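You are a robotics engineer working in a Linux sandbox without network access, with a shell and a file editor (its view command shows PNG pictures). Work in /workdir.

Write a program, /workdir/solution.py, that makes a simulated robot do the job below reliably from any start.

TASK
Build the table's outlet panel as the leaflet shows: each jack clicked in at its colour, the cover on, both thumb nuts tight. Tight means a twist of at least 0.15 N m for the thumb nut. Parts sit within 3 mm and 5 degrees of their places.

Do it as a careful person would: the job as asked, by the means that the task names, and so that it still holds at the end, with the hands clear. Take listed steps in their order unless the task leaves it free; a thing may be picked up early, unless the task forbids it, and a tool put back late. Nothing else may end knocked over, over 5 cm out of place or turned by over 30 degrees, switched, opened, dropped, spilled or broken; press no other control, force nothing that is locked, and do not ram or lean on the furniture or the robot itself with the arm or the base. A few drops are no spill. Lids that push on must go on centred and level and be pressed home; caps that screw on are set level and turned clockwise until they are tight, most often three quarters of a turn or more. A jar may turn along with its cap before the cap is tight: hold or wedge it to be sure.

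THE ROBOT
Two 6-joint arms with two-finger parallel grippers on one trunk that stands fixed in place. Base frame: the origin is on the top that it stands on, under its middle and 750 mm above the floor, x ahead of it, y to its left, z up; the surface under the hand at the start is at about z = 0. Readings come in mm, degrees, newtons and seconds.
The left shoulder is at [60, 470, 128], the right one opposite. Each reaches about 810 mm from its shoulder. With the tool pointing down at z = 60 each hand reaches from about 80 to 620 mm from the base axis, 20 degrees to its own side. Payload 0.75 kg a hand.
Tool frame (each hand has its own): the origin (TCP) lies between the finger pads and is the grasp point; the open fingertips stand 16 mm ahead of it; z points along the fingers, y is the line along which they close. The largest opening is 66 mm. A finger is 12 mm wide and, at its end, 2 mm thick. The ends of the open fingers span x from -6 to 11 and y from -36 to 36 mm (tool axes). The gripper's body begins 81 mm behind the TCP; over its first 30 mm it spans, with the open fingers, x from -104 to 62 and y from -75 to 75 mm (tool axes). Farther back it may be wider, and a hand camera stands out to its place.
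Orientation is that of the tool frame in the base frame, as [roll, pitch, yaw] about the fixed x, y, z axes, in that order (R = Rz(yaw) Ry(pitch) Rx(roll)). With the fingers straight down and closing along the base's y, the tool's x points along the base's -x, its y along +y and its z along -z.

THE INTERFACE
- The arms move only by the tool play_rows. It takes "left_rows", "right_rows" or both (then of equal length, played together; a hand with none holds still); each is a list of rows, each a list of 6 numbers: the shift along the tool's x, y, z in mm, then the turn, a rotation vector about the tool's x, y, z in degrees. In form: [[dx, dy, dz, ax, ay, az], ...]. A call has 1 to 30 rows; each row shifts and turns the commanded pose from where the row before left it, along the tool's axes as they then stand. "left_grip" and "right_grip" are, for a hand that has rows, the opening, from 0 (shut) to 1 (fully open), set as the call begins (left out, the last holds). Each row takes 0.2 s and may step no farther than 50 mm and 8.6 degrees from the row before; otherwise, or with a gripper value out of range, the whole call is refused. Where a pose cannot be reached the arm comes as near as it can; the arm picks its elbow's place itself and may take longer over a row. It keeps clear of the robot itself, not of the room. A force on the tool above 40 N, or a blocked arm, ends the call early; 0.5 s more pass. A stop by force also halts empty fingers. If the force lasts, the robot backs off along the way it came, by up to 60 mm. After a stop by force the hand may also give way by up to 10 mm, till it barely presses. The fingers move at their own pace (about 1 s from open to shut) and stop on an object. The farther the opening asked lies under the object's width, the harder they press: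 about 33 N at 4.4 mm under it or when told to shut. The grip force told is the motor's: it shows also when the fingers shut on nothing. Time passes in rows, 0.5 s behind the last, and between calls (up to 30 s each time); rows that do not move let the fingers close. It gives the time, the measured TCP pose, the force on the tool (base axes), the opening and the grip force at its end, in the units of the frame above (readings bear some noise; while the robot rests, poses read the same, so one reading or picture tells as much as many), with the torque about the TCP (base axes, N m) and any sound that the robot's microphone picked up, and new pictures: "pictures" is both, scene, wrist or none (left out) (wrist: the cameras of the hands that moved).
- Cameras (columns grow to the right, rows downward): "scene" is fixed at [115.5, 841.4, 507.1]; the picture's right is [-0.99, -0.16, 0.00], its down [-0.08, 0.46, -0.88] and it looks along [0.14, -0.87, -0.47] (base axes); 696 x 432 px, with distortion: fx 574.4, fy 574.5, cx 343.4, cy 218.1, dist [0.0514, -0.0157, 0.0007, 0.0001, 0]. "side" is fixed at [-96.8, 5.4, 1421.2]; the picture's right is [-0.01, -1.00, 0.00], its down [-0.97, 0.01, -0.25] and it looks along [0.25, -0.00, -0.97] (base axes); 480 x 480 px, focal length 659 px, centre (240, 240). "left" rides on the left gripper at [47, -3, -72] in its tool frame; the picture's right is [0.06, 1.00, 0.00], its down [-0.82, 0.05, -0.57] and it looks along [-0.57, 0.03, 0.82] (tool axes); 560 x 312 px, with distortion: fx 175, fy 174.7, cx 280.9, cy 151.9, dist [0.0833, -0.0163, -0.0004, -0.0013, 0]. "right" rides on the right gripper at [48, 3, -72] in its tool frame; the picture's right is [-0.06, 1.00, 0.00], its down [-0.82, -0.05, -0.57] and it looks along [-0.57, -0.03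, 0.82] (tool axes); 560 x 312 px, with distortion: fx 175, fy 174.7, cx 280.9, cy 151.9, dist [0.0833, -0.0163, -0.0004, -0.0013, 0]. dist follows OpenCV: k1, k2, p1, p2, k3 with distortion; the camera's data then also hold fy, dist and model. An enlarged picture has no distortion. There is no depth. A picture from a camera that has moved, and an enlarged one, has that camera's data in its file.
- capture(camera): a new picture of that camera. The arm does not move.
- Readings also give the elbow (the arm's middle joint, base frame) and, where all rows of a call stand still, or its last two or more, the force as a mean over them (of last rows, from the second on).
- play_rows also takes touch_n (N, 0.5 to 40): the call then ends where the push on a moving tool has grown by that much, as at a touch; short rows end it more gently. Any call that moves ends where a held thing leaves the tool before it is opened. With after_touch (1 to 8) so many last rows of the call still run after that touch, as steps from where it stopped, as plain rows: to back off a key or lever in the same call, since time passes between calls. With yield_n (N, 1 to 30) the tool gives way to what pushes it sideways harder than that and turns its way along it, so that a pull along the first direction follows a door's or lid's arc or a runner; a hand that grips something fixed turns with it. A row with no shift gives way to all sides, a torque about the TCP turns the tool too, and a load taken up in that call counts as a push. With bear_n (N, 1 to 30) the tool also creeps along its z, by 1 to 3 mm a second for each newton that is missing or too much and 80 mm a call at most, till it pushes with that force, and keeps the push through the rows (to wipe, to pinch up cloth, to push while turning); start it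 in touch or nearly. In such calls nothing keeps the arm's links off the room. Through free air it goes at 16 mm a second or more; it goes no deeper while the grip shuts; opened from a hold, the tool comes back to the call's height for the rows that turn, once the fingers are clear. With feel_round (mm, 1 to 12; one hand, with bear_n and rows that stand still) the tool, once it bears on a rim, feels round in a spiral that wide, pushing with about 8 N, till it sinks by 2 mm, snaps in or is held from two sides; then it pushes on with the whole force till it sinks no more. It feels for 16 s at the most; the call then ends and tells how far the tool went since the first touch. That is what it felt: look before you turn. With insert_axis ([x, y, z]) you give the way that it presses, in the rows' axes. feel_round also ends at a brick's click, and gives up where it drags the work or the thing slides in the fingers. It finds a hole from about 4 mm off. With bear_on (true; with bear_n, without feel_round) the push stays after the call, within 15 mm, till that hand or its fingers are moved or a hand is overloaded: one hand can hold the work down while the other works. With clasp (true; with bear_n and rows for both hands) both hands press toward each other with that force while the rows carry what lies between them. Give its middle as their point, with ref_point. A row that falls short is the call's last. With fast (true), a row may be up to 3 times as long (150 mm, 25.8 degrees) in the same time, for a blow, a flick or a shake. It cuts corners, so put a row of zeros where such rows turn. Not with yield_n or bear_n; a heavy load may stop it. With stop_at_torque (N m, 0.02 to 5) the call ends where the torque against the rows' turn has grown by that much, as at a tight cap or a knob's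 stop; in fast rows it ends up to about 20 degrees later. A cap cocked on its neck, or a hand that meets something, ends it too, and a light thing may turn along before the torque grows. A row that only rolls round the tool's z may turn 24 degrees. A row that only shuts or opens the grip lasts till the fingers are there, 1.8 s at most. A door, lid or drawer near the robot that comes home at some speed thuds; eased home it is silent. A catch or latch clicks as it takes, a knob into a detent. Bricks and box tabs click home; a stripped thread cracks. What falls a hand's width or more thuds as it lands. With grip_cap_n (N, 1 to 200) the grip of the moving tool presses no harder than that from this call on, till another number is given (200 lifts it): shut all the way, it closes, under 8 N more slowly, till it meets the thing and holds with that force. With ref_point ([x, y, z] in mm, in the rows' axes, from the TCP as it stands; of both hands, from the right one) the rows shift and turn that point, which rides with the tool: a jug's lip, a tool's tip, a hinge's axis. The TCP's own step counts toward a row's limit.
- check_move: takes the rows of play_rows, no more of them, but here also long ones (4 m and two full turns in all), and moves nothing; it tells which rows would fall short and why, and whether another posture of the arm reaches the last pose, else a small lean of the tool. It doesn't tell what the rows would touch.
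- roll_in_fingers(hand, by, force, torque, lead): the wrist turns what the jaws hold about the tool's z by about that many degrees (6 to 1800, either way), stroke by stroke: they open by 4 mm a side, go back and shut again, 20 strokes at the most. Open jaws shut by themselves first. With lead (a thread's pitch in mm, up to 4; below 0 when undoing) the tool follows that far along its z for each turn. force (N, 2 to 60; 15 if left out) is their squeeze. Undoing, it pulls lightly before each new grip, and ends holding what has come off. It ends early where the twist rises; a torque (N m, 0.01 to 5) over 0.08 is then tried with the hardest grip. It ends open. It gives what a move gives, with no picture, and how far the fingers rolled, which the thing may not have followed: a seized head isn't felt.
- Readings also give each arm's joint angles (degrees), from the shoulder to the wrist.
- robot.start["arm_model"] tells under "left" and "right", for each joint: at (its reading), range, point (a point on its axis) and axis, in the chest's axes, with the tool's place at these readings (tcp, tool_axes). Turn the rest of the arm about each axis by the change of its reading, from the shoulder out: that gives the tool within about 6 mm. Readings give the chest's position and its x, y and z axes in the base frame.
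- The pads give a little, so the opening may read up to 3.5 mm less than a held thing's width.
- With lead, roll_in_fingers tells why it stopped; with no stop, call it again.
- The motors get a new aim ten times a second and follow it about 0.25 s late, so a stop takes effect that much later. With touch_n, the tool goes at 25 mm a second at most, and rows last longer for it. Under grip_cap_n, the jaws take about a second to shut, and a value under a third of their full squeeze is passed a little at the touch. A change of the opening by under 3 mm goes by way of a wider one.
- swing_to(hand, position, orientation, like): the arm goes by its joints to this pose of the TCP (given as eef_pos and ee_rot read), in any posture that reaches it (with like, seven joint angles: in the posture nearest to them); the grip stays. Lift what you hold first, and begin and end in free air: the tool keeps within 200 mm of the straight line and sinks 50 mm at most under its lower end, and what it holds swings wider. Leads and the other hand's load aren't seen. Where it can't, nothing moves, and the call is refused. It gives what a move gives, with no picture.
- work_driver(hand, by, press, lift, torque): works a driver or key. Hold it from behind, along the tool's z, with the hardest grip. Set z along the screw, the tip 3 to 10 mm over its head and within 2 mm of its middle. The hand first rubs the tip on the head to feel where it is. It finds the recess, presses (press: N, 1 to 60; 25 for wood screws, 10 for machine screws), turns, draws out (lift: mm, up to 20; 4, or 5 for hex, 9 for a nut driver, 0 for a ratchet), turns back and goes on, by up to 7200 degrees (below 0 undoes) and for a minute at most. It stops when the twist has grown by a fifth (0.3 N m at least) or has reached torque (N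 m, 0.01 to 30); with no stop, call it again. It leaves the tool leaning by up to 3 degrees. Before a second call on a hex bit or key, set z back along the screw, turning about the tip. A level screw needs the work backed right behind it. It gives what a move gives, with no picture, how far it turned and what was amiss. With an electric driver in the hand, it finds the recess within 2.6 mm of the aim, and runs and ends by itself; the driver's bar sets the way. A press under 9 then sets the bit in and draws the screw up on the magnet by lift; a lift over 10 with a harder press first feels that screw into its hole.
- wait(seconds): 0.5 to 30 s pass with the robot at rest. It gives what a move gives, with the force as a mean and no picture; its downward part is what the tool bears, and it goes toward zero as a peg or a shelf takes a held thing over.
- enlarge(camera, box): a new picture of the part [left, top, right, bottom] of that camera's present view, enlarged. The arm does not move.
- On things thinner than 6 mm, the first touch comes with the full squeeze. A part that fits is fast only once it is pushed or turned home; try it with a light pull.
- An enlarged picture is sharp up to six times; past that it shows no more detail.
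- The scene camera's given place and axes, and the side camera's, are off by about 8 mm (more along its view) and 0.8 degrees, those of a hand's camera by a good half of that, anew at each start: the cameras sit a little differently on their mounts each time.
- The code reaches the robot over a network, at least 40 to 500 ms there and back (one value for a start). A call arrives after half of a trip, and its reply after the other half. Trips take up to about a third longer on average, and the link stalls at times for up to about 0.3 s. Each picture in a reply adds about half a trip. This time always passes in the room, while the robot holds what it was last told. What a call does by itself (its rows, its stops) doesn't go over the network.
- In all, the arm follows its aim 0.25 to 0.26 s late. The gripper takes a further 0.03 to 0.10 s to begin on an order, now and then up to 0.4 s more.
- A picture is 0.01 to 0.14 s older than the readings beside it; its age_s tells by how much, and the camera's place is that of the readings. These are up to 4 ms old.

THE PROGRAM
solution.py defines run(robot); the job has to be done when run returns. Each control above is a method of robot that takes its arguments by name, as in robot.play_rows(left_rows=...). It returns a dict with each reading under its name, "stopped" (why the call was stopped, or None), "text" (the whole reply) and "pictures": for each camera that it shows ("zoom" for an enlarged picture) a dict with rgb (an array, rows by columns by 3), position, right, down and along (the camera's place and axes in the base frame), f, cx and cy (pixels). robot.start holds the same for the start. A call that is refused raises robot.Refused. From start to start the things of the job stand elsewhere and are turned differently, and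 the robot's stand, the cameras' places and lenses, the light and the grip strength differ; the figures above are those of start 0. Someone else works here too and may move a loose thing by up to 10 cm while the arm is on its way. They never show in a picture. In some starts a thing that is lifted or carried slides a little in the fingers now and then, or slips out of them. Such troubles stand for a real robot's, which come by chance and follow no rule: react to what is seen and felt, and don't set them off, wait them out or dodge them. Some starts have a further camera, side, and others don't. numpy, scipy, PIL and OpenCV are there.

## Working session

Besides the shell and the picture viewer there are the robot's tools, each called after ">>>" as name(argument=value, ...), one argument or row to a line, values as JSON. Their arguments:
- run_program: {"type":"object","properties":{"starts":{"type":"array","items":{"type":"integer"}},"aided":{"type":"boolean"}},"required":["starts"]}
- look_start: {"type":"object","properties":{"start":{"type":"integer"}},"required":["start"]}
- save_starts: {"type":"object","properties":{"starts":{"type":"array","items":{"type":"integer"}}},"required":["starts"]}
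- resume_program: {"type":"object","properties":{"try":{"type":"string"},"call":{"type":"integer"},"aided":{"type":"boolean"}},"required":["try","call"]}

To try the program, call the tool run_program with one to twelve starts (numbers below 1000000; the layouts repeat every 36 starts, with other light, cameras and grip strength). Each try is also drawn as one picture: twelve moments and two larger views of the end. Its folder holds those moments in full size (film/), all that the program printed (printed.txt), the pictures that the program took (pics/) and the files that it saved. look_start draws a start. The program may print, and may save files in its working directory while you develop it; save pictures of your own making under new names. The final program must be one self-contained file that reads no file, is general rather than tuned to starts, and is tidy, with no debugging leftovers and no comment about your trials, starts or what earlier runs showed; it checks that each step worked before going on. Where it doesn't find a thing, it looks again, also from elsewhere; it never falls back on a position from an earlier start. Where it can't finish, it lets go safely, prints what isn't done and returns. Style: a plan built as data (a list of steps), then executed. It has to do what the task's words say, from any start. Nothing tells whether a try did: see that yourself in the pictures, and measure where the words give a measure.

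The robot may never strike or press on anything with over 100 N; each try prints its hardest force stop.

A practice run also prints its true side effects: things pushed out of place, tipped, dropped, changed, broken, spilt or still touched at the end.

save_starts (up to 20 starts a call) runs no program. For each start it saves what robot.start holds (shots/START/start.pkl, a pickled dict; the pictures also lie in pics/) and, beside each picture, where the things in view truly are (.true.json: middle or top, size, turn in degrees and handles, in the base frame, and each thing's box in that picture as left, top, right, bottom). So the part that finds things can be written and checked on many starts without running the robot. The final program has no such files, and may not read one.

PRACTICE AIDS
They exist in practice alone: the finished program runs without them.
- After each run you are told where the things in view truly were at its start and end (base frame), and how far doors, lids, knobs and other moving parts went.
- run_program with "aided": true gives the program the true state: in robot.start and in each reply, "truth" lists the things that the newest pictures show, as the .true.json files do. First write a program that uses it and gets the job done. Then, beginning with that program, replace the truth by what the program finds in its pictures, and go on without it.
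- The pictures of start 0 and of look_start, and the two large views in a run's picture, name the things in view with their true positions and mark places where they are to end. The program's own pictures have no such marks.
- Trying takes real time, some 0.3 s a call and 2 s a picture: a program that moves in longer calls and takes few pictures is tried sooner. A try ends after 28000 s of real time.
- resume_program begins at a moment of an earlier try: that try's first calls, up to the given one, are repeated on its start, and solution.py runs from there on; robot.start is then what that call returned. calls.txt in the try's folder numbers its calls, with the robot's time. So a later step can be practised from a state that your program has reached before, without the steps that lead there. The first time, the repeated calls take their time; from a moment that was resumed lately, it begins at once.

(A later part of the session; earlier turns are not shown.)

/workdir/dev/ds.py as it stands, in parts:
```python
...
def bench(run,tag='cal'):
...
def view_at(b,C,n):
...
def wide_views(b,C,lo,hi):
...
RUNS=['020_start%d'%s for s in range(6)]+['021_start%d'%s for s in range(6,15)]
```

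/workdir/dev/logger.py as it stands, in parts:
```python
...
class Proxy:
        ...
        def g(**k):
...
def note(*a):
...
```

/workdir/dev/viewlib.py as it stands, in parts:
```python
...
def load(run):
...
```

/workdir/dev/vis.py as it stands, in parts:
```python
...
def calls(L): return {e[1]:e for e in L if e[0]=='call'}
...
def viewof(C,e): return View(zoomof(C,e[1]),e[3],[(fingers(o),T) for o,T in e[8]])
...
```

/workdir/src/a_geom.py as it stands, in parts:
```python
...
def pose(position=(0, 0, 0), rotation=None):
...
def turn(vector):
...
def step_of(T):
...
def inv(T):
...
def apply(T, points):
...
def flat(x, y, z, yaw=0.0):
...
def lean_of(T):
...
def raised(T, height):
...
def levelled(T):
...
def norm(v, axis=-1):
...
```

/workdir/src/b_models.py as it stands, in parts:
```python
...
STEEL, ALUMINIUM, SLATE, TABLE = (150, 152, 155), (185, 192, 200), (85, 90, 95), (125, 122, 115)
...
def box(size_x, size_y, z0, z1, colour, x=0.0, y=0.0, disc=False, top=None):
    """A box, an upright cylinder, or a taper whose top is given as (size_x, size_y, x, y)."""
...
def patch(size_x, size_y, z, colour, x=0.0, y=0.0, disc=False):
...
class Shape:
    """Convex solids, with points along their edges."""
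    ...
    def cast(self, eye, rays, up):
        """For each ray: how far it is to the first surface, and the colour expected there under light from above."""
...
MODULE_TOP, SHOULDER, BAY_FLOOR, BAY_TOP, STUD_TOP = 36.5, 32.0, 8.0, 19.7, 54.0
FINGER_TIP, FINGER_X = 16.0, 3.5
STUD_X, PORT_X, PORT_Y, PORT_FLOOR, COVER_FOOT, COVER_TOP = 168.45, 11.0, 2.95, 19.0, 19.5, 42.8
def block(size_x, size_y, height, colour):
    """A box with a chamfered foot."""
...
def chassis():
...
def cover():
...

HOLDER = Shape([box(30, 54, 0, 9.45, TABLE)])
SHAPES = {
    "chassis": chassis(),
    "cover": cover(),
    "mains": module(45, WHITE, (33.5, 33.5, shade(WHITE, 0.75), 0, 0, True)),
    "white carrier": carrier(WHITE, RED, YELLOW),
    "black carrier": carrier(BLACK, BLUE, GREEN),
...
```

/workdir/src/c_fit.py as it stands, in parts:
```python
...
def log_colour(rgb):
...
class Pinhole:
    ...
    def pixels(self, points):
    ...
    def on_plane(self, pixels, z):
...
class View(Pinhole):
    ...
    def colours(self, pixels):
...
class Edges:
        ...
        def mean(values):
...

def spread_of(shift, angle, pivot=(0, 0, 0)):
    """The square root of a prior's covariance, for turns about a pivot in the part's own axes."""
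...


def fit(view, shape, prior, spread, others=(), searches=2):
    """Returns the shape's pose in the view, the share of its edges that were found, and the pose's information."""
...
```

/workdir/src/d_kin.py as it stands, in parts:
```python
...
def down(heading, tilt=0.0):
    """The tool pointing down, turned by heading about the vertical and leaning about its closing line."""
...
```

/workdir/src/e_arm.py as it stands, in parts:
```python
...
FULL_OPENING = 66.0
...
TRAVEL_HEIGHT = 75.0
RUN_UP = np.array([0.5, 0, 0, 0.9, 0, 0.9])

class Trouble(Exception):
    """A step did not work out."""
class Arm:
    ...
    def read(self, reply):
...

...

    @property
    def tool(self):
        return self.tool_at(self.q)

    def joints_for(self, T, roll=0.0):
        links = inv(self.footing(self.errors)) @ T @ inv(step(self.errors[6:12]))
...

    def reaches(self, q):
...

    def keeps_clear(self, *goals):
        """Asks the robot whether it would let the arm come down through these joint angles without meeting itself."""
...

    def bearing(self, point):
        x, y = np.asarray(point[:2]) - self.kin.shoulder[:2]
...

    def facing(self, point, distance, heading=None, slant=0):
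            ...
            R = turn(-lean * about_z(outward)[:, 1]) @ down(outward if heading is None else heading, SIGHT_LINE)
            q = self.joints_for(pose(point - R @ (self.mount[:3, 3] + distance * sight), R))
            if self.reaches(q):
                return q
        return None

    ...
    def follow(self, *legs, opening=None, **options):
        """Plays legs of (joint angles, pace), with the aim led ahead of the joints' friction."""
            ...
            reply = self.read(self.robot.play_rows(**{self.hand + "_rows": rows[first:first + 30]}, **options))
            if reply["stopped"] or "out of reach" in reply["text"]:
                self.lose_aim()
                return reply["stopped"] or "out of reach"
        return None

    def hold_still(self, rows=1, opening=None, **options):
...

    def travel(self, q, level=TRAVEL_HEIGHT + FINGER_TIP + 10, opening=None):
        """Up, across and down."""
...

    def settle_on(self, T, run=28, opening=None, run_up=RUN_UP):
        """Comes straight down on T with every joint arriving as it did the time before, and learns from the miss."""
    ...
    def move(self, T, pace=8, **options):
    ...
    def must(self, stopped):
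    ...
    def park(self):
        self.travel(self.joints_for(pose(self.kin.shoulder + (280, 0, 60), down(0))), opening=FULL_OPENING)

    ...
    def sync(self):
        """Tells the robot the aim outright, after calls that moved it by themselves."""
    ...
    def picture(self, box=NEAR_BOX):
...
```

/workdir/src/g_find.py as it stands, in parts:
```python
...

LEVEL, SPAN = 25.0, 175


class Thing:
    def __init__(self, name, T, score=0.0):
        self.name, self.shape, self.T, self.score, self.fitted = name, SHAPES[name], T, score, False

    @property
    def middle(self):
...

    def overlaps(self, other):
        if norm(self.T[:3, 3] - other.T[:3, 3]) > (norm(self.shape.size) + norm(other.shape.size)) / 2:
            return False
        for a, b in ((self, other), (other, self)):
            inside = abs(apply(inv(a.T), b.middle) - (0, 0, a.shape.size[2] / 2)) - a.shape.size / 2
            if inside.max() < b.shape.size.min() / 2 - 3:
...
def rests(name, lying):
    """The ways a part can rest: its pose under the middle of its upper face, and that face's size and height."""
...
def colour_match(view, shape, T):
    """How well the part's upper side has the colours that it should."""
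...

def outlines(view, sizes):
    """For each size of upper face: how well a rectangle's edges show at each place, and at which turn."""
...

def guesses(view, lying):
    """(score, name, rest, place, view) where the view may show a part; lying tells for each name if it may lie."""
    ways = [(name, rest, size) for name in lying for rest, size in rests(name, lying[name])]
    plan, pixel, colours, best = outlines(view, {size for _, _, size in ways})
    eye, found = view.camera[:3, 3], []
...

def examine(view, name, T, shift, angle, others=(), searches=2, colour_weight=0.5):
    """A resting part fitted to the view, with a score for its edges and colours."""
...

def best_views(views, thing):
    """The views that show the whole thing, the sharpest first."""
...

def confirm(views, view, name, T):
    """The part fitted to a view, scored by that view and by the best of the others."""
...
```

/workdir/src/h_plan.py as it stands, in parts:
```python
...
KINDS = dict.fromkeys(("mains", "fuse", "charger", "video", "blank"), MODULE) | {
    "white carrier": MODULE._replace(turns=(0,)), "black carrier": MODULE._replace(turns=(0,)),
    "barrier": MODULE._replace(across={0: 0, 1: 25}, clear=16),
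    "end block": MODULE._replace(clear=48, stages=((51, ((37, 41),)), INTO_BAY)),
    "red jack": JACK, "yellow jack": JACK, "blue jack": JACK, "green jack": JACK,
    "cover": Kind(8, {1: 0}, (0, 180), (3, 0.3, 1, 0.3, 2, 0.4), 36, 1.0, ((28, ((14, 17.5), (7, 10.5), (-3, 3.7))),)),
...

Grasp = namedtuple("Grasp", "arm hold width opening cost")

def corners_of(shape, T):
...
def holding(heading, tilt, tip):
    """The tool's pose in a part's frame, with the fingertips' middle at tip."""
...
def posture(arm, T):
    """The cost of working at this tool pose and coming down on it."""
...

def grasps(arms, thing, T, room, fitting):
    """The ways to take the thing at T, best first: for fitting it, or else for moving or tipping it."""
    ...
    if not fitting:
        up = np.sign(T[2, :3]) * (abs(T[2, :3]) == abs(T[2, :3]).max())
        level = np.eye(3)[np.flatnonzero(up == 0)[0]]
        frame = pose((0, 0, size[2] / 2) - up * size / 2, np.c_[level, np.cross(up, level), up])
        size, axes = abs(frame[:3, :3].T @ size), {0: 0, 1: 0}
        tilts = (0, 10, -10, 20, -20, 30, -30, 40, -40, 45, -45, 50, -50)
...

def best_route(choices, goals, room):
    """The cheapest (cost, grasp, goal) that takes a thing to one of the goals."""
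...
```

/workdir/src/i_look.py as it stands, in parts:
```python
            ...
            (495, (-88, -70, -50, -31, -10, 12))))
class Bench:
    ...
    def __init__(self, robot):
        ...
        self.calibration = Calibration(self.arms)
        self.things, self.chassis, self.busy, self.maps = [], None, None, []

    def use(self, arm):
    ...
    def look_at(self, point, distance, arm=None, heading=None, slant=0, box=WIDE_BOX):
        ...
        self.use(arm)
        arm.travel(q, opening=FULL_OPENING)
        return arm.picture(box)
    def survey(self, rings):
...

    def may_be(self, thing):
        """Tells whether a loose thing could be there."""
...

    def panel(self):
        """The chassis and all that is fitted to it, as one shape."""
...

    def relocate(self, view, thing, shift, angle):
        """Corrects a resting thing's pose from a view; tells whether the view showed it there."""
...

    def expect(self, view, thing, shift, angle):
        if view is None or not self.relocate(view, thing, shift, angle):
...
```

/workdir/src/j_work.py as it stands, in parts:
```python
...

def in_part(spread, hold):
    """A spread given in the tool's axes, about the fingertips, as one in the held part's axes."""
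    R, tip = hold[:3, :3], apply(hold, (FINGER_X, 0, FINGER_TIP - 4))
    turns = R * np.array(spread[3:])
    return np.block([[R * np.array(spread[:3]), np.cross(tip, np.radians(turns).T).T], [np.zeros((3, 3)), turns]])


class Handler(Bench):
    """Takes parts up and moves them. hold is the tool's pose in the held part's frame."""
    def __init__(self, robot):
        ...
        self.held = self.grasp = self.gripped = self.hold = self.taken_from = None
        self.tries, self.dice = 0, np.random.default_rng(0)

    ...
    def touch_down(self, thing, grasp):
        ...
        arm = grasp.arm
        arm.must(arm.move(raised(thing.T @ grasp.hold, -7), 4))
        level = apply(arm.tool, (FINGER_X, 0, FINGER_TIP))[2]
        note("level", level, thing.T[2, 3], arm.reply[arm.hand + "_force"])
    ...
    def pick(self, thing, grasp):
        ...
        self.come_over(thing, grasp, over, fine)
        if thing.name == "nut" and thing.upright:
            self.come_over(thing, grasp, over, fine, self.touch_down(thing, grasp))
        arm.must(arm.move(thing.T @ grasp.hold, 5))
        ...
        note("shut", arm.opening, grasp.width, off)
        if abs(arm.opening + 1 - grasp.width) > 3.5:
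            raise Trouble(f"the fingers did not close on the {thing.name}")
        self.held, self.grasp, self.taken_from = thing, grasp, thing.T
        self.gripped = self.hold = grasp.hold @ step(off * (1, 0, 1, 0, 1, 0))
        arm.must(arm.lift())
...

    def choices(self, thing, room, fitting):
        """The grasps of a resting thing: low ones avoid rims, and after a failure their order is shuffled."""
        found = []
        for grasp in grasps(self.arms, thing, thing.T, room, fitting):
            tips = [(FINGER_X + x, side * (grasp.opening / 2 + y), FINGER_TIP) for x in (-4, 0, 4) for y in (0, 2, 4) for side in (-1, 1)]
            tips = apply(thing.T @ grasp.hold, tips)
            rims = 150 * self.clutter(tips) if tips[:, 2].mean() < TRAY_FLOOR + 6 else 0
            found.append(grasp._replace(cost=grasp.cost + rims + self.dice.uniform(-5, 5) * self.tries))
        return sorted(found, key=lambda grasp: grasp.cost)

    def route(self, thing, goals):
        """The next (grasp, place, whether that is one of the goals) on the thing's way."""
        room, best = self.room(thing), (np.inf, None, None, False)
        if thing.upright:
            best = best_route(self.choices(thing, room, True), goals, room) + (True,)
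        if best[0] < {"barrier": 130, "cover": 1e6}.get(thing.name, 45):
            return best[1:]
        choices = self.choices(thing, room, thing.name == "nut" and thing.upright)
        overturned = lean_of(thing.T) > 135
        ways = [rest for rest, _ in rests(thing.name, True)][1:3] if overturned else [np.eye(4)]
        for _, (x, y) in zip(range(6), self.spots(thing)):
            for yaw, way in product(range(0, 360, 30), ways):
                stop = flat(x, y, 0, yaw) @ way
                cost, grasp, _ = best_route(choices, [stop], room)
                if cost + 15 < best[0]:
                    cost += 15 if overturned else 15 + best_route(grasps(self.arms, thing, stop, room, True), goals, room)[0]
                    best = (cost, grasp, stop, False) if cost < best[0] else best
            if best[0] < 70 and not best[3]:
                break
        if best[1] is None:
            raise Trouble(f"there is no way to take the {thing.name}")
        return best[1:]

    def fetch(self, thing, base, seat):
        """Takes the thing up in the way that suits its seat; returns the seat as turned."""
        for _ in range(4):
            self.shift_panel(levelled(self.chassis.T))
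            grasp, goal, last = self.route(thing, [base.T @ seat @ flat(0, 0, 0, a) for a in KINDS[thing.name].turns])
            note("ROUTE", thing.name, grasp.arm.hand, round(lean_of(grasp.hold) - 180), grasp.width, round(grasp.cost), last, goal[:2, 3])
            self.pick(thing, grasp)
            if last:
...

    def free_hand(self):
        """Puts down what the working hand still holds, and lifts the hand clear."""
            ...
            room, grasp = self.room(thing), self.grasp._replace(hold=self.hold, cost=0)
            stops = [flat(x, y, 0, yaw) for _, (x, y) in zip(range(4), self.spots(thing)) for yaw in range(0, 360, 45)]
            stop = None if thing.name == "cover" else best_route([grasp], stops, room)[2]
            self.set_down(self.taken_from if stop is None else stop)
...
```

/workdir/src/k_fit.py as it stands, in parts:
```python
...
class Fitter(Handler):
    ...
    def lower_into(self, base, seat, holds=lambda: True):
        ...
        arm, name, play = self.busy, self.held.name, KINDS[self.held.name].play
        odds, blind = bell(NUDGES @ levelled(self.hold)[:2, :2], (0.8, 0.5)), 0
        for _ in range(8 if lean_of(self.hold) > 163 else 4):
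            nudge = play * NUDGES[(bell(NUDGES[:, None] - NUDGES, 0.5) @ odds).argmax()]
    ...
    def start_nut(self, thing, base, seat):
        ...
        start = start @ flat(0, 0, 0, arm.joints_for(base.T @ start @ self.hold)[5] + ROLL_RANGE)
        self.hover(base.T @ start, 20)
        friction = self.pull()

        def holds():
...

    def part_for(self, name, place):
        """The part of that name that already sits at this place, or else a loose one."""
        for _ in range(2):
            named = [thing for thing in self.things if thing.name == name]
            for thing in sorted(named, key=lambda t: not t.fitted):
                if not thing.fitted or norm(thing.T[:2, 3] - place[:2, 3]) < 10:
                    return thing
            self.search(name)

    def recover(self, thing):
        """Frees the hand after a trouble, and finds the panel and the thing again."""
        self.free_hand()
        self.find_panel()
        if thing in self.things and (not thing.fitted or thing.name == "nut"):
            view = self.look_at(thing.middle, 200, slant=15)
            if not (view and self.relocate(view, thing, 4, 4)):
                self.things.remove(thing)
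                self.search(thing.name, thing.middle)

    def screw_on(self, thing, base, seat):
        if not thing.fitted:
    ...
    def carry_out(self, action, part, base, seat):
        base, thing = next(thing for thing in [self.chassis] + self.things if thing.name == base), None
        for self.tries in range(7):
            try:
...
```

View /tmp/a.png

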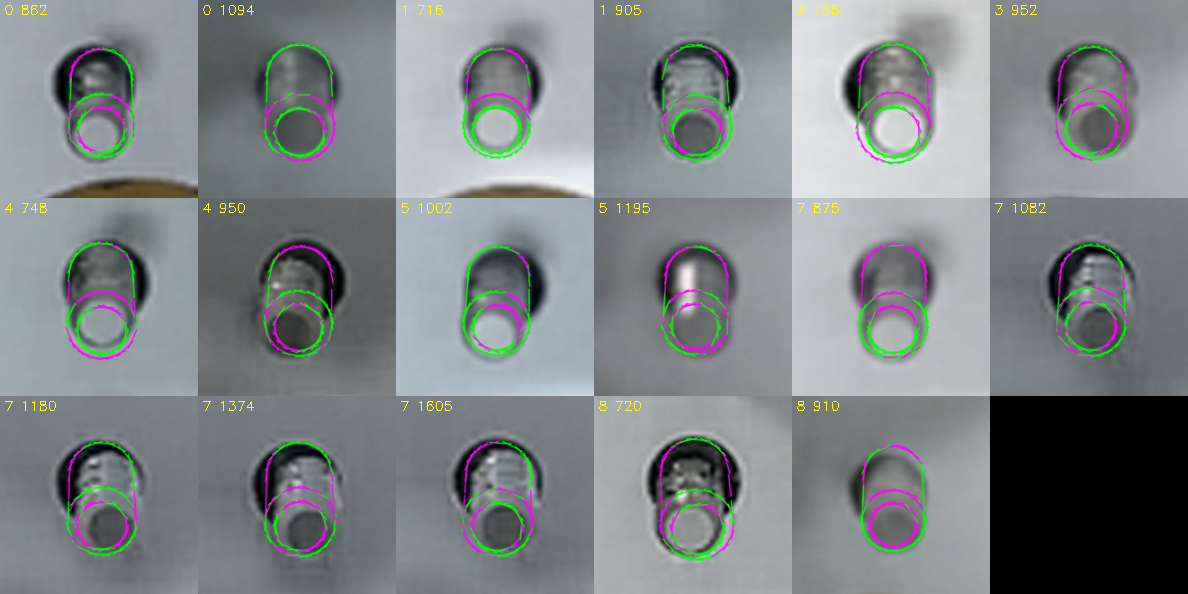

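```bash
cd /workdir; cp -r src /tmp/src_bak6; python3 - <<'E'
def sub(p,a,b,n=1):
    s=open('src/'+p).read(); assert s.count(a)>=1,(p,a); assert n==0 or s.count(a)==n,(p,a,s.count(a)); open('src/'+p,'w').write(s.replace(a,b))
def between(p,a,b,new):
    s=open('src/'+p).read(); i=s.index(a); j=s.index(b,i) if b else len(s); open('src/'+p,'w').write(s[:i]+new+s[j:])
# ---- models
sub('b_models.py','''HOLDER = Shape([box(30, 54, 0, 9.45, TABLE)])
''','''HOLDER = Shape([box(30, 54, 0, 9.45, TABLE)])
STUD = Shape([box(6, 6, COVER_TOP - 2, STUD_TOP - 0.8, STEEL, disc=True), patch(4.2, 4.2, STUD_TOP + 0.2, ALUMINIUM, disc=True)], 0.7)
''')
# ---- fit
between('c_fit.py','def spread_of','def fit(','''def spread_of(shift, angle, pivot=(0, 0, 0), axes=np.eye(3)):
    """The square root of a prior's covariance, for shifts along these axes of the part and turns about them."""
    turns = axes * np.array(angle)
    return np.block([[axes * np.array(shift), np.cross(pivot, np.radians(turns).T).T], [np.zeros((3, 3)), turns]])


''')
# ---- arm
between('e_arm.py','    def keeps_clear','    def bearing','''    def keeps_clear(self, T, heights=(0,), opening=None):
        """Asks the robot whether it would let the hand come down through these heights over T without meeting itself."""
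        to_foot, to_trunk = self.kin.shoulder[:2] - T[:2, 3], -T[:2, 3]
        if norm(to_foot) > 280 and norm(to_trunk) > 220:
            return True
        if opening is not None and abs(self.opening - opening) > 2:
            self.hold_still(1, opening=opening)
        nearer = min(to_foot, to_trunk, key=norm)
        goals = [self.joints_for(pose((*(5 * nearer / norm(nearer)), height)) @ T) for height in heights]
        if np.isnan(goals).any():
            return False
        stops = [self.kin.tool(q) for q in [self.aim] + self.between(self.aim, self.above(goals[0], 150), 250) + goals]
        rows = [step_of(inv(A) @ B).tolist() for A, B in zip(stops, stops[1:])]
        return "fall short" not in self.robot.check_move(**{self.hand + "_rows": rows})["text"]

''')
sub('e_arm.py','''            q = self.joints_for(pose(point - R @ (self.mount[:3, 3] + distance * sight), R))
            if self.reaches(q):
                return q
''','''            T = pose(point - R @ (self.mount[:3, 3] + distance * sight), R)
            if self.reaches(self.joints_for(T)) and self.keeps_clear(T):
                return self.joints_for(T)
''')
sub('e_arm.py','''return reply["stopped"] or "out of reach"''','''return reply["stopped"] or OUT_OF_REACH''')
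sub('e_arm.py','''"out of reach" in reply["text"]''','''OUT_OF_REACH in reply["text"]''')
sub('e_arm.py','''RUN_UP = np''','''OUT_OF_REACH = "out of reach"
RUN_UP = np''')
between('e_arm.py','    def travel(','    def settle_on','''    def travel(self, q, level=TRAVEL_HEIGHT + FINGER_TIP + 10, opening=None, may_fall_short=False):
        """Up, across and down."""
        legs = [(self.above(self.wish, level), 30), (self.above(q, level), 45), (q, 30)]
        if not self.synced or self.rows_played > 60:
            stopped = self.follow(legs.pop(0))
            self.must(stopped != OUT_OF_REACH and stopped)
            self.sync()
        stopped = self.follow(*legs, opening=opening)
        self.must(not (may_fall_short and stopped == OUT_OF_REACH) and stopped)

''')
sub('e_arm.py','down(0))), opening=FULL_OPENING)','down(0))), opening=FULL_OPENING, may_fall_short=True)')
# ---- find
sub('g_find.py','''        self.name, self.shape, self.T, self.score, self.fitted = name, SHAPES[name], T, score, False
''','''        self.name, self.shape, self.T, self.score = name, SHAPES[name], T, score
        self.fitted = self.askew = False
''')
sub('g_find.py','''LEVEL, SPAN = 25.0, 175
''','''LEVEL, SPAN = 25.0, 175
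FALL_LEVELS = (0, 18, 40)
''')
sub('g_find.py','''    def overlaps(self, other):''','''    @property
    def overturned(self):
        return lean_of(self.T) > 135

    def overlaps(self, other):''')
sub('g_find.py','''def outlines(view, sizes):''','''def end_for_end(shape, T):
    """The pose with the part's top where its foot was."""
    return T @ pose((0, 0, shape.size[2]), turn((180, 0, 0)))


def marks_seen(view, shape, T):
    """How strongly the marks on the part's top show: about 1 on its top, 0 on a plain face, None if it has none."""
    top = shape.size[2]
    grid = np.meshgrid(*[np.linspace(-side, side, 21) for side in 0.41 * np.minimum(shape.size[:2], 45)], top)
    points = np.stack(grid, -1).reshape(-1, 3)
    above = np.array([0, 0, 1000.0])
    expected = log_colour(shape.cast(above, points - above, np.array([0, 0, 1.0]))[1])
    seen = log_colour(view.colours(view.pixels(apply(T, points))))
    expected, seen = expected - expected.mean(0), seen - seen.mean(0)
    return (expected * seen).sum() / (expected ** 2).sum() if abs(expected).max() > 0.1 else None


def outlines(view, sizes):''')
between('g_find.py','def guesses(','    plan, pixel, colours, best','''def guesses(view, lying, levels):
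    """(score, name, rest, place, view) where the view may show a part; lying tells for each name if it may lie."""
    ways = [(name, raised(rest, level), (*size[:2], size[2] + level))
            for name in lying for rest, size in rests(name, lying[name]) for level in levels]
''')
between('g_find.py','def examine(','def best_views','''def examine(view, name, T, shift, angle, others=(), searches=2, colour_weight=0.5, lean=0.5):
    """A resting part fitted to the view, with a score for its edges and colours."""
    shape = SHAPES[name]
    pivot, rise = np.array([0, 0, shape.size[2] / 2]), min(shift, 2.5) + 0.4 * (lean - 0.5)
    leans = [lean, lean]
    if name == "cover":
        pivot[0] = np.clip(apply(inv(T), view.on_plane(view.centre, 24))[0], -STUD_X, STUD_X)
        leans[1] = max(0.5, lean / 3)
    if (name == "barrier" or "jack" in name) and T[2, 2] > 0.9 and lean < 1:
        others, leans = list(others) + [(HOLDER, T)], [1.5, 1.5]
    spread = spread_of((shift, shift, rise), (*leans, angle), pivot, (inv(T) @ levelled(T))[:3, :3])
    T, found, _ = fit(view, shape, T, spread, others, searches)
    thing = Thing(name, T, found * colour_match(view, shape, T) ** colour_weight)
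    thing.askew = lean > 1
    return thing


''')
between('g_find.py','def confirm(',None,'''def confirm(views, view, name, T, around):
    """The part fitted to a view, scored by that view and by the best of the others."""
    hiding = around or (lambda _: ())
    thing = examine(view, name, T, 3, 5, hiding(view))
    if around and thing.score < 0.8:
        askew = examine(view, name, T, 5, 8, hiding(view), searches=4, lean=10)
        thing = askew if askew.score > thing.score + 0.05 else thing
    for other in [v for v in best_views(views, thing) if v is not view][:1 if thing.score > 0.4 else 0]:
        again = examine(other, name, thing.T, 2, 2, hiding(other), lean=3 if thing.askew else 0.5)
        worse, thing = sorted((thing, again), key=lambda t: t.score)
        thing.score += 0.3 * (worse.score - thing.score)
    return thing


def find_parts(views, wanted, allowed, around=None):
    """The likely parts in the views, best first; wanted is {name: (how many, may be lying)}.

    With around, which gives the known things in a view, a part may also have fallen on or against these."""
    lying, effort = {name: may_lie for name, (_, may_lie) in wanted.items()}, 3 if around else 1
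    pool = [guess for view in views for guess in guesses(view, lying, FALL_LEVELS if around else (0,))]
    pool.sort(key=lambda guess: -guess[0])
    found = []
    for name, (count, may_lie) in wanted.items():
        shape, options = SHAPES[name], []
        sure = [t for t in found if t.score > 0.7]
        for score, _, rest, place, view in (guess for guess in pool if guess[1] == name):
            rough = Thing(name, place @ rest)
            if len(options) < effort * (200 if may_lie else 100) and allowed(rough) and not any(t.overlaps(rough) for t in sure):
                for T in (place @ flat(0, 0, 0, a) @ rest for a in (0, 90, 180, 270)):
                    options.append((Thing(name, T, score * colour_match(view, shape, T) ** 2), view))
        tried, good = [], 0
        for rough, view in sorted(options, key=lambda option: -option[0].score):
            there = [t for t in tried if t.overlaps(rough) and (t.upright, t.overturned) == (rough.upright, rough.overturned)]
            if len(there) >= (1 if any(t.score > 0.78 for t in there) else 3) * effort:
                continue
            if len(tried) >= effort * (4 * count + 6 + 4 * may_lie) or (good >= count and not any(t.overlaps(rough) for t in tried)):
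                continue
            tried.append(confirm(views, view, name, rough.T, around))
            good += tried[-1].score > 0.78 and not there
        found += [thing for thing in tried if allowed(thing)]
    chosen = []
    for thing in sorted(found, key=lambda t: -t.score - 0.05 * t.upright):
        if thing.score > 0.35 and not any(thing.overlaps(t) for t in chosen):
            chosen.append(thing)
    return chosen
''')
# ---- plan
sub('h_plan.py','Grasp = namedtuple("Grasp", "arm hold width opening cost")','Grasp = namedtuple("Grasp", "arm hold width opening cost square", defaults=(True,))')
sub('h_plan.py','''def grasps(arms, thing, T, room, fitting):''','''def underside(shape, T):
    """In the part's frame: the middle of the side that it rests on at T, with z pointing up from there."""
    up = np.sign(T[2, :3]) * (np.arange(3) == abs(T[2, :3]).argmax())
    level = np.eye(3)[np.flatnonzero(up == 0)[0]]
    return pose((0, 0, shape.size[2] / 2) - up * shape.size / 2, np.c_[level, np.cross(up, level), up])


def grasps(arms, thing, T, room, fitting):''')
between('h_plan.py','        up = np.sign(T[2, :3]) * (abs(T[2, :3]) == abs','        size, axes = abs(frame','''        frame = underside(thing.shape, T)
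''')
sub('h_plan.py','''def best_route(''','''def skew_grasps(arms, thing, room):
    """Ways to take a thing that stands too near an arm's foot to be taken square: from outside, across its corners."""
    arm, found = min(arms, key=lambda a: a.bearing(thing.middle)[1]), []
    frame = flat(*thing.middle[:2], 0, arm.bearing(thing.middle)[0])
    corners = apply(inv(frame), corners_of(thing.shape, thing.T))
    (outer, _, top), width = corners.max(0), np.ptp(corners[:, 1])
    for tilt, share, play in product((20, 30), (0, 0.25, 0.5), (8, 4)):
        T, opening = frame @ holding(0, tilt, (share * outer, 0, 0.6 * top)), min(width + play, FULL_OPENING)
        cost = posture(arm, T) + room.cost(T, opening) + 40 * share - play
        found += [Grasp(arm, inv(thing.T) @ T, width, opening, cost, False)] * bool(np.isfinite(cost))
    return found


def best_route(''')
# ---- look
sub('i_look.py','''        self.things, self.chassis, self.busy, self.maps = [], None, None, []
''','''        self.things, self.chassis, self.busy, self.maps, self.tries = [], None, None, [], 0
''')
sub('i_look.py','arm.travel(q, opening=FULL_OPENING)','arm.travel(q, opening=FULL_OPENING, may_fall_short=True)')
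between('i_look.py','    def may_be(','    def panel(','''    def may_be(self, thing, lost=None):
        """Tells whether a loose thing could be there; one that was lost may lie on the panel or the cover."""
        near = min(arm.bearing(thing.middle)[1] for arm in self.arms)
        known = [t for t in self.things + [self.chassis] if t is not lost]
        long = [t for t in known if lost and t.shape.size[0] > 100]
        corners = corners_of(thing.shape, thing.T)
        borne = any((abs(apply(inv(t.T), corners)[:, :2]) < t.shape.size[:2] / 2 + 5).all(1).any() for t in long)
        return (95 < near < 680 and thing.middle[0] > -60 and -8 < corners[:, 2].min() < (60 if borne else 15)
                and not any(thing.overlaps(t) for t in known if t not in long))

    def look_closer(self, views, thing, may_lie, around):
        """The thing as a closer view shows it."""
        view = self.look_at(thing.middle, 200, slant=20) if thing.name != "cover" else None
        if view is None:
            return thing
        same = examine(view, thing.name, thing.T, 3, 4, around(view) if around else (), lean=3 if thing.askew else 0.5)
        views = [view] + best_views(views, thing)[:1 if around else 0]
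        anew = find_parts(views, {thing.name: (1, may_lie)}, thing.overlaps, around)
        return max([same] + anew[:1], key=lambda t: t.score + 0.05 * t.upright)

    def identify(self, views, wanted, lost=None):
        """The wanted things that the views show, with a closer look at the doubtful."""
        around, seen = lost and (lambda view: self.around(view, lost)), []
        for thing in find_parts(views, wanted, lambda t: self.may_be(t, lost), around):
            (count, may_lie), alike = wanted[thing.name], [t for t in seen if t.name == thing.name]
            enough = sum(t.score > max(0.62, min(thing.score + 0.15, 0.74)) for t in alike) >= count
            if not enough and len(alike) < count + 2:
                sure = thing.score > 0.74 and thing.upright and not thing.askew
                seen.append(thing if sure else self.look_closer(views, thing, may_lie, around))
                note("cand", thing.name, thing.middle, "%.2f %.2f" % (thing.score, seen[-1].score), round(lean_of(seen[-1].T)), seen[-1].askew)
        chosen = []
        for thing in sorted(seen, key=lambda t: -t.score):
            if (thing.score > max(0.62 - 0.03 * self.tries, 0.5) and not any(thing.overlaps(t) for t in chosen)
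                    and sum(t.name == thing.name for t in chosen) < wanted[thing.name][0]):
                chosen.append(thing)
        return chosen

    def find_all(self, names):
        """Surveys the table until as many things of each name are known as are listed."""
        for rings in SURVEYS:
            counts = {name: names.count(name) - sum(t.name == name for t in self.things) for name in SHAPES}
            wanted = {name: (count, "jack" in name or (self.tries > 1 and name != "cover")) for name, count in counts.items() if count > 0}
            self.things += self.identify(self.survey(rings), wanted) if wanted else []

    def find_again(self, thing):
        """Looks for a thing in any posture: round where it was, then all over the table."""
        def rounds(near):
            views = []
            for shifts in (((0, 0), (-50, 30)), ((90, 0), (-45, 100), (-45, -100))):
                views += [self.look_at((*(near + shift), 20), 300, slant=10) for shift in shifts]
                yield [view for view in views if view]
            yield self.survey(SURVEYS[self.tries % 2])

        for views in rounds(thing.middle[:2]):
            for seen in self.identify(views, {thing.name: (1, thing.name != "cover")}, thing):
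                thing.T, thing.askew, thing.fitted = seen.T, seen.askew, False
                return
        raise Trouble(f"the {thing.name} was not found")

    def tell_ends(self, thing):
        """Looks at one end of a lying thing, and turns its pose round if that end is not the one it was taken for."""
        for arm, facing in product(sorted(self.arms, key=lambda a: a.bearing(thing.middle)[1]), (0, 1)):
            out = thing.T[:3, 2] * (1 - 2 * facing)
            T = pose((*(thing.middle + 45 * out)[:2], max(thing.middle[2] + 55, 80)), down(np.degrees(np.arctan2(-out[1], -out[0]))))
            if arm.reaches(arm.joints_for(T)) and arm.keeps_clear(T):
                self.use(arm)
                arm.travel(arm.joints_for(T), opening=FULL_OPENING)
                view = arm.picture()
                self.expect(view, thing, 4, 4)
                ends = [examine(view, thing.name, T, 1, 1, self.around(view, thing)) for T in (thing.T, end_for_end(thing.shape, thing.T))]
                marks = [marks_seen(view, thing.shape, ends[facing].T @ flat(0, 0, 0, a)) for a in (0, 180)]
                note("ENDS", thing.name, facing, marks, ends[0].score * 100, ends[1].score * 100)
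                wrong = ends[1].score > ends[0].score + 0.02 if marks[0] is None else (max(marks) > 0.3) == facing
                thing.T = ends[int(wrong)].T
                return

''')
between('i_look.py','    def relocate(','    def expect(','''    def relocate(self, view, thing, shift, angle, least=0.45):
        """Corrects a resting thing's pose from a view; tells whether the view showed it there."""
        seen = examine(view, thing.name, thing.T, shift, angle, self.around(view, thing), 3 if shift > 2 else 2, 0.25,
                       lean=angle + 0.6 if thing.askew else 0.5)
        note("reloc", thing.name, "%.2f" % seen.score, step_of(inv(thing.T) @ seen.T))
        if seen.score > least:
            thing.T = seen.T
        return seen.score > least

''')
# ---- work
between('j_work.py','def in_part(','class Handler','''def in_part(spread, hold):
    """A spread given in the tool's axes, about the fingertips, as one in the held part's axes."""
    return spread_of(spread[:3], spread[3:], apply(hold, (FINGER_X, 0, FINGER_TIP - 4)), hold[:3, :3])


''')
sub('j_work.py','''        self.tries, self.dice = 0, np.random.default_rng(0)''','''        self.dice = np.random.default_rng(0)''')
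sub('j_work.py','''        arm.must(arm.move(raised(thing.T @ grasp.hold, -7), 4))
''','''        for depth in (1, 4, 7):
            T = raised(thing.T @ grasp.hold, -depth)
            arm.must(arm.move(T, 4))
            if arm.tool[2, 3] > T[2, 3] + 3:
                break
''')
sub('j_work.py','''if thing.name == "nut" and thing.upright:
            self.come''','''if thing.name == "nut" and thing.upright and grasp.square and not thing.askew and thing.T[2, 3] < 12:
            self.come''')
sub('j_work.py','''        if abs(arm.opening + 1 - grasp.width) > 3.5:''','''        if not grasp.square:
            grasp = grasp._replace(width=max(arm.opening + 1, thing.shape.size.min()))
        if abs(arm.opening + 1 - grasp.width) > 3.5:''')
sub('j_work.py','''        self.held, self.grasp, self.taken_from = thing, grasp, thing.T
''','''        self.held, self.grasp, self.taken_from, thing.askew = thing, grasp, thing.T, False
''')
between('j_work.py','    def choices(','    def free_hand','''    def choices(self, thing, room, fitting):
        """The grasps of a resting thing: low ones avoid rims, and after a failure their order is shuffled."""
        def allowed(options):
            return [grasp for grasp in sorted(options, key=lambda g: g.opening)
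                    if grasp.arm.keeps_clear(thing.T @ grasp.hold, (80, 55, 30, -2), grasp.opening)]

        found = []
        for grasp in allowed(grasps(self.arms, thing, thing.T, room, fitting)) or allowed([] if fitting else skew_grasps(self.arms, thing, room)):
            tips = [(FINGER_X + x, side * (grasp.opening / 2 + y), FINGER_TIP) for x in (-4, 0, 4) for y in (0, 2, 4) for side in (-1, 1)]
            tips = apply(thing.T @ grasp.hold, tips)
            rims = 150 * self.clutter(tips) if tips[:, 2].mean() < TRAY_FLOOR + 6 else 0
            found.append(grasp._replace(cost=grasp.cost + rims + self.dice.uniform(-5, 5) * self.tries))
        return sorted(found, key=lambda grasp: grasp.cost)

    def stops(self, thing, T, x, y):
        """The poses at this spot that are a quarter turn nearer to upright than T, or upright as well."""
        ways = [rest for rest, _ in rests(thing.name, True)][1:3] if lean_of(T) > 135 else [np.eye(4)]
        return [flat(x, y, 0, yaw) @ way for yaw, way in product(range(0, 360, 30), ways)]

    def onward(self, thing, stop, goals, room):
        """The cost of going on from a stop: to a goal if the thing stands upright there, else by tipping it."""
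        if lean_of(stop) < 30:
            return best_route(grasps(self.arms, thing, stop, room, True), goals, room)[0]
        tipped = self.stops(thing, stop, *Thing(thing.name, stop).middle[:2])
        return lean_of(stop) / 2 + best_route(grasps(self.arms, thing, stop, room, False), tipped, room)[0]

    def route(self, thing, goals):
        """The next (grasp, place, whether that is one of the goals) on the thing's way."""
        room, best = self.room(thing), (np.inf, None, None, False)
        if thing.upright:
            best = best_route(self.choices(thing, room, True), goals, room) + (True,)
        if best[0] < {"barrier": 130, "cover": 1e6}.get(thing.name, 45):
            return best[1:]
        choices = (thing.name == "nut" and thing.upright and self.choices(thing, room, True)) or self.choices(thing, room, False)
        as_it_rests = inv(underside(thing.shape, thing.T))
        for count, (x, y) in zip(range(24), self.spots(thing)):
            unturned = [flat(x, y, 0, yaw) @ as_it_rests for yaw in range(0, 360, 30) if not thing.upright]
            for stop in self.stops(thing, thing.T, x, y) + unturned:
                cost, grasp, _ = best_route(choices, [stop], room)
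                if cost + 15 + lean_of(stop) / 2 < best[0]:
                    cost += 15 + self.onward(thing, stop, goals, room)
                    best = (cost, grasp, stop, False) if cost < best[0] else best
            if (best[0] < 70 and not best[3]) or (count >= 5 and best[1]):
                break
        if best[1] is None:
            raise Trouble(f"there is no way to take the {thing.name}")
        return best[1:]

    def fetch(self, thing, base, seat):
        """Takes the thing up in the way that suits its seat; returns the seat as turned."""
        for _ in range(7):
            self.shift_panel(levelled(self.chassis.T))
            lay = not thing.upright
            if lay and not thing.overturned:
                self.tell_ends(thing)
            grasp, goal, last = self.route(thing, [base.T @ seat @ flat(0, 0, 0, a) for a in KINDS[thing.name].turns])
            note("ROUTE", thing.name, grasp.arm.hand, round(lean_of(thing.T @ grasp.hold) - 180), grasp.width, round(grasp.cost), last, goal[:2, 3], "lean", round(lean_of(thing.T)), round(lean_of(goal)), "" if grasp.square else "SKEW")
            self.pick(thing, grasp)
            if last:
                return inv(base.T) @ goal
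            self.set_down(goal)
            if not grasp.square or (lay and thing.upright):
                self.find_again(thing)
        raise Trouble(f"the {thing.name} could not be brought within reach")

''')
sub('j_work.py','''            stops = [flat(x, y, 0, yaw) for _, (x, y) in zip(range(4), self.spots(thing)) for yaw in range(0, 360, 45)]
''','''            ways = (np.eye(4), inv(underside(thing.shape, self.taken_from)))
            stops = [flat(x, y, 0, yaw) @ way for _, (x, y) in zip(range(4), self.spots(thing)) for yaw in range(0, 360, 45) for way in ways]
''')
# ---- fit
sub('k_fit.py','''        odds, blind = bell(NUDGES @ levelled(self.hold)[:2, :2], (0.8, 0.5)), 0
''','''        likeliest = self.dice.normal(0, 0.15 * min(self.tries, 3), 2)
        odds, blind = bell(NUDGES @ levelled(self.hold)[:2, :2] - likeliest, (0.8, 0.5)), 0
''')
sub('k_fit.py','''        self.hover(base.T @ start, 20)
        friction = self.pull()
''','''        far = self.hover(base.T @ start, 20)[0]
        self.sight(far, base, 2.5)
        stud = base.T @ levelled(seat)
        seen, found, _ = fit(far, STUD, stud, spread_of((0.8, 0.8, 0.3), 0.01), searches=1)
        note("stud", "%.2f" % found, step_of(inv(stud) @ seen)[:3])
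        start = pose((*(inv(stud) @ seen)[:2, 3] * 0.8 * (found > 0.45), 0)) @ start
        friction = self.pull()
''')
sub('k_fit.py','''            return False

        self.lower_into(base, start, holds)''','''            if wander > 3.5:
                raise Trouble("the nut missed its stud and may sit crooked in the fingers")
            return False

        self.lower_into(base, start, holds)''')
between('k_fit.py','    def part_for(','    def screw_on','''    def part_for(self, name, place):
        """The part of that name that already sits at this place, or else a loose one."""
        for _ in range(2):
            named = [thing for thing in self.things if thing.name == name]
            for thing in sorted(named, key=lambda t: not t.fitted):
                if not thing.fitted or norm(thing.T[:2, 3] - place[:2, 3]) < 10:
                    return thing
            self.find_all([name] * (len(named) + 1))
        raise Trouble(f"the {name} was not found")

    def recover(self, thing):
        """Frees the hand after a trouble, and finds the panel and the thing again."""
        self.free_hand()
        self.find_panel()
        if thing and (not thing.fitted or thing.name == "nut"):
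            view = self.look_at(thing.middle, 200, slant=15)
            if not (view and self.relocate(view, thing, 4, 4, 0.45 if thing.fitted else 0.6 - 0.02 * self.tries)):
                self.find_again(thing)

''')
sub('k_fit.py','for self.tries in range(7):','for self.tries in range(9):')
E
grep -n "part_for" -A9 src/k_fit.py | sed -n 1,12p; cd dev; python3 -c "from ds import *"
```

```text
261:    def part_for(self, name, place):
262-        """The part of that name that already sits at this place, or else a loose one."""
263-        for _ in range(2):
264-            named = [thing for thing in self.things if thing.name == name]
265-            for thing in sorted(named, key=lambda t: not t.fitted):
266-                if not thing.fitted or norm(thing.T[:2, 3] - place[:2, 3]) < 10:
267-                    return thing
268-            self.find_all([name] * (len(named) + 1))
269-        raise Trouble(f"the {name} was not found")
270-
--
291:                thing = self.part_for(part, base.T @ flat(*seat))
```

```bash
cd /workdir; cat > dev/ed.py <<'E'
def sub(p,a,b,n=1):
    s=open('/workdir/src/'+p).read(); assert s.count(a)>=1,(p,a); assert n==0 or s.count(a)==n,(p,a,s.count(a)); open('/workdir/src/'+p,'w').write(s.replace(a,b))
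def between(p,a,b,new):
    s=open('/workdir/src/'+p).read(); i=s.index(a); j=s.index(b,i) if b else len(s); open('/workdir/src/'+p,'w').write(s[:i]+new+s[j:])
E
cd dev; python3 - <<'E'
from ed import *
between('k_fit.py','    def part_for(','    def recover','''    def part_for(self, name, place):
        """The part of that name that already sits at this place, or else a loose one."""
        def usable():
            return [t for t in self.things if t.name == name and (not t.fitted or norm(t.T[:2, 3] - place[:2, 3]) < 10)]

        if not usable():
            self.find_all([name] + [thing.name for thing in self.things])
        if not usable():
            raise Trouble(f"the {name} was not found")
        return max(usable(), key=lambda thing: thing.fitted)

''')
sub('i_look.py','def look_closer(self, views, thing, may_lie, around):','def look_closer(self, views, thing, may_lie, allowed, around):')
sub('i_look.py','{thing.name: (1, may_lie)}, thing.overlaps, around)','{thing.name: (1, may_lie)}, lambda t: thing.overlaps(t) and allowed(t), around)')
sub('i_look.py','''        around, seen = lost and (lambda view: self.around(view, lost)), []
        for thing in find_parts(views, wanted, lambda t: self.may_be(t, lost), around):''','''        allowed, around, seen = lambda t: self.may_be(t, lost), lost and (lambda view: self.around(view, lost)), []
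        for thing in find_parts(views, wanted, allowed, around):''')
sub('i_look.py','self.look_closer(views, thing, may_lie, around)','self.look_closer(views, thing, may_lie, allowed, around)')
sub('j_work.py','if lay and not thing.overturned:','if 60 < lean_of(thing.T) < 120:')
E
cat > t86.py <<'E'
from ds import *
import time
b,L,C=bench('021_start9','7'); lost=[t for t in b.things if t.name=='black carrier'][0]
V=wide_views(b,C,482,486); print([v.n for v in V]); t0=time.time()
F=find_parts(V,{lost.name:(1,True)},lambda t:b.may_be(t,lost),lambda v:b.around(v,lost)); print(time.time()-t0)
for t in F: print(t.middle,round(lean_of(t.T)),t.askew,round(t.score,2))
v=view_at(b,C,495); t0=time.time()
G=find_parts([v,V[0]],{lost.name:(1,True)},lambda t:b.may_be(t,lost) and F[0].overlaps(t),lambda v:b.around(v,lost)); print(time.time()-t0)
for t in G: print(t.middle,round(lean_of(t.T)),t.askew,round(t.score,2))
# marks at the picks
import collections
M=collections.defaultdict(list)
for run in RUNS[::2]+['021_start11']:
    L=load('/workdir/runs/'+run); C=calls(L); ns={int(l.split()[0]) for l in open('/workdir/runs/'+run+'/notes.txt') if ' over ' in l}
    last=0
    for e in L:
        if e[0]=='fit' and e[1] in ns and e[2] and e[1]>last+6 and lean_of(e[5][0])<30 and e[2]!='cover':
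            last=e[1]; m=marks_seen(viewof(C,e),SHAPES[e[2]],e[5][0])
            if m is not None: M[e[2]].append(round(float(m),2))
for k,v in M.items(): print(k,sorted(v))
E
python3 t86.py; python3 t73.py 020_start3 021_start6 021_start9 021_start11 021_start12
```

```text
[483, 485]
40.919556856155396
[331.91  90.03  59.94] 87 True 0.7
41.945425271987915
[349.57  87.2   26.06] 89 False 0.68
[343.98  93.38  65.88] 90 False 0.4
barrier [0.02, 0.16, 0.19, 0.25, 0.27, 0.29, 0.3, 0.36, 0.43, 0.44, 0.51, 0.57]
mains [1.31, 1.52, 1.59, 1.61, 1.67, 1.71, 1.74, 1.9, 1.92, 1.94, 1.99, 2.0, 2.06, 2.21, 2.53]
fuse [0.65, 0.75, 1.14, 1.22, 1.24, 1.24, 1.32]
charger [0.39, 0.46, 0.53, 0.54, 0.59, 0.65, 0.7]
video [0.43, 0.45, 0.47, 0.53, 0.57, 0.59, 0.59, 0.59, 0.79]
white carrier [0.88, 0.91, 0.92, 0.95, 0.95, 0.97, 1.01, 1.07, 1.19, 1.24, 1.25]
black carrier [1.22, 1.26, 1.26, 1.27, 1.31, 1.39, 1.4, 1.46, 1.5, 1.6, 1.68, 1.74, 1.75]
red jack [-0.09, -0.02, 0.04, 0.83, 0.84, 0.91, 0.94, 1.2, 1.25]
yellow jack [0.89, 0.91, 0.93, 0.98, 0.99, 1.37]
blue jack [1.1, 1.16, 1.19, 1.2, 1.21, 1.26]
green jack [1.04, 1.06, 1.08, 1.22]
end block [0.52, 0.52, 0.54, 0.58, 0.7, 0.71, 1.08, 1.14, 1.23, 1.25, 1.26]
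nut [0.15, 0.32, 0.37, 0.41, 0.48, 0.48, 0.51, 0.53, 0.55, 0.58, 0.59, 0.62, 0.62, 0.65, 0.68, 0.71, 0.82, 0.96]
3 low: yellowL 0.36, mains 0.74, yellow 0.79 | MISS [('black carrier', [457, 248])] | false: mains 0.44(609,89), charge 0.42=black
6 low: yellowL 0.48, blackc 0.67, mains 0.79 | MISS [] | false: 
9 low: barrie 0.65, barrie 0.76, blank 0.77 | MISS [] | false: barrie 0.67(260,442), barrie 0.48(223,440)
11 low: blueja 0.79, nut 0.79, blackc 0.79 | MISS [] | false: 
12 low: blank 0.76, redjac 0.79, nut 0.79 | MISS [] | false: greenj 0.77(301,-359), greenj 0.40(579,-255)/workdir/src/b_models.py:85: RuntimeWarning: invalid value encountered in divide
  near[:4, k], far[:4, k] = np.where(root > 0, (-b - half) / a, np.inf), (half - b) / a
```

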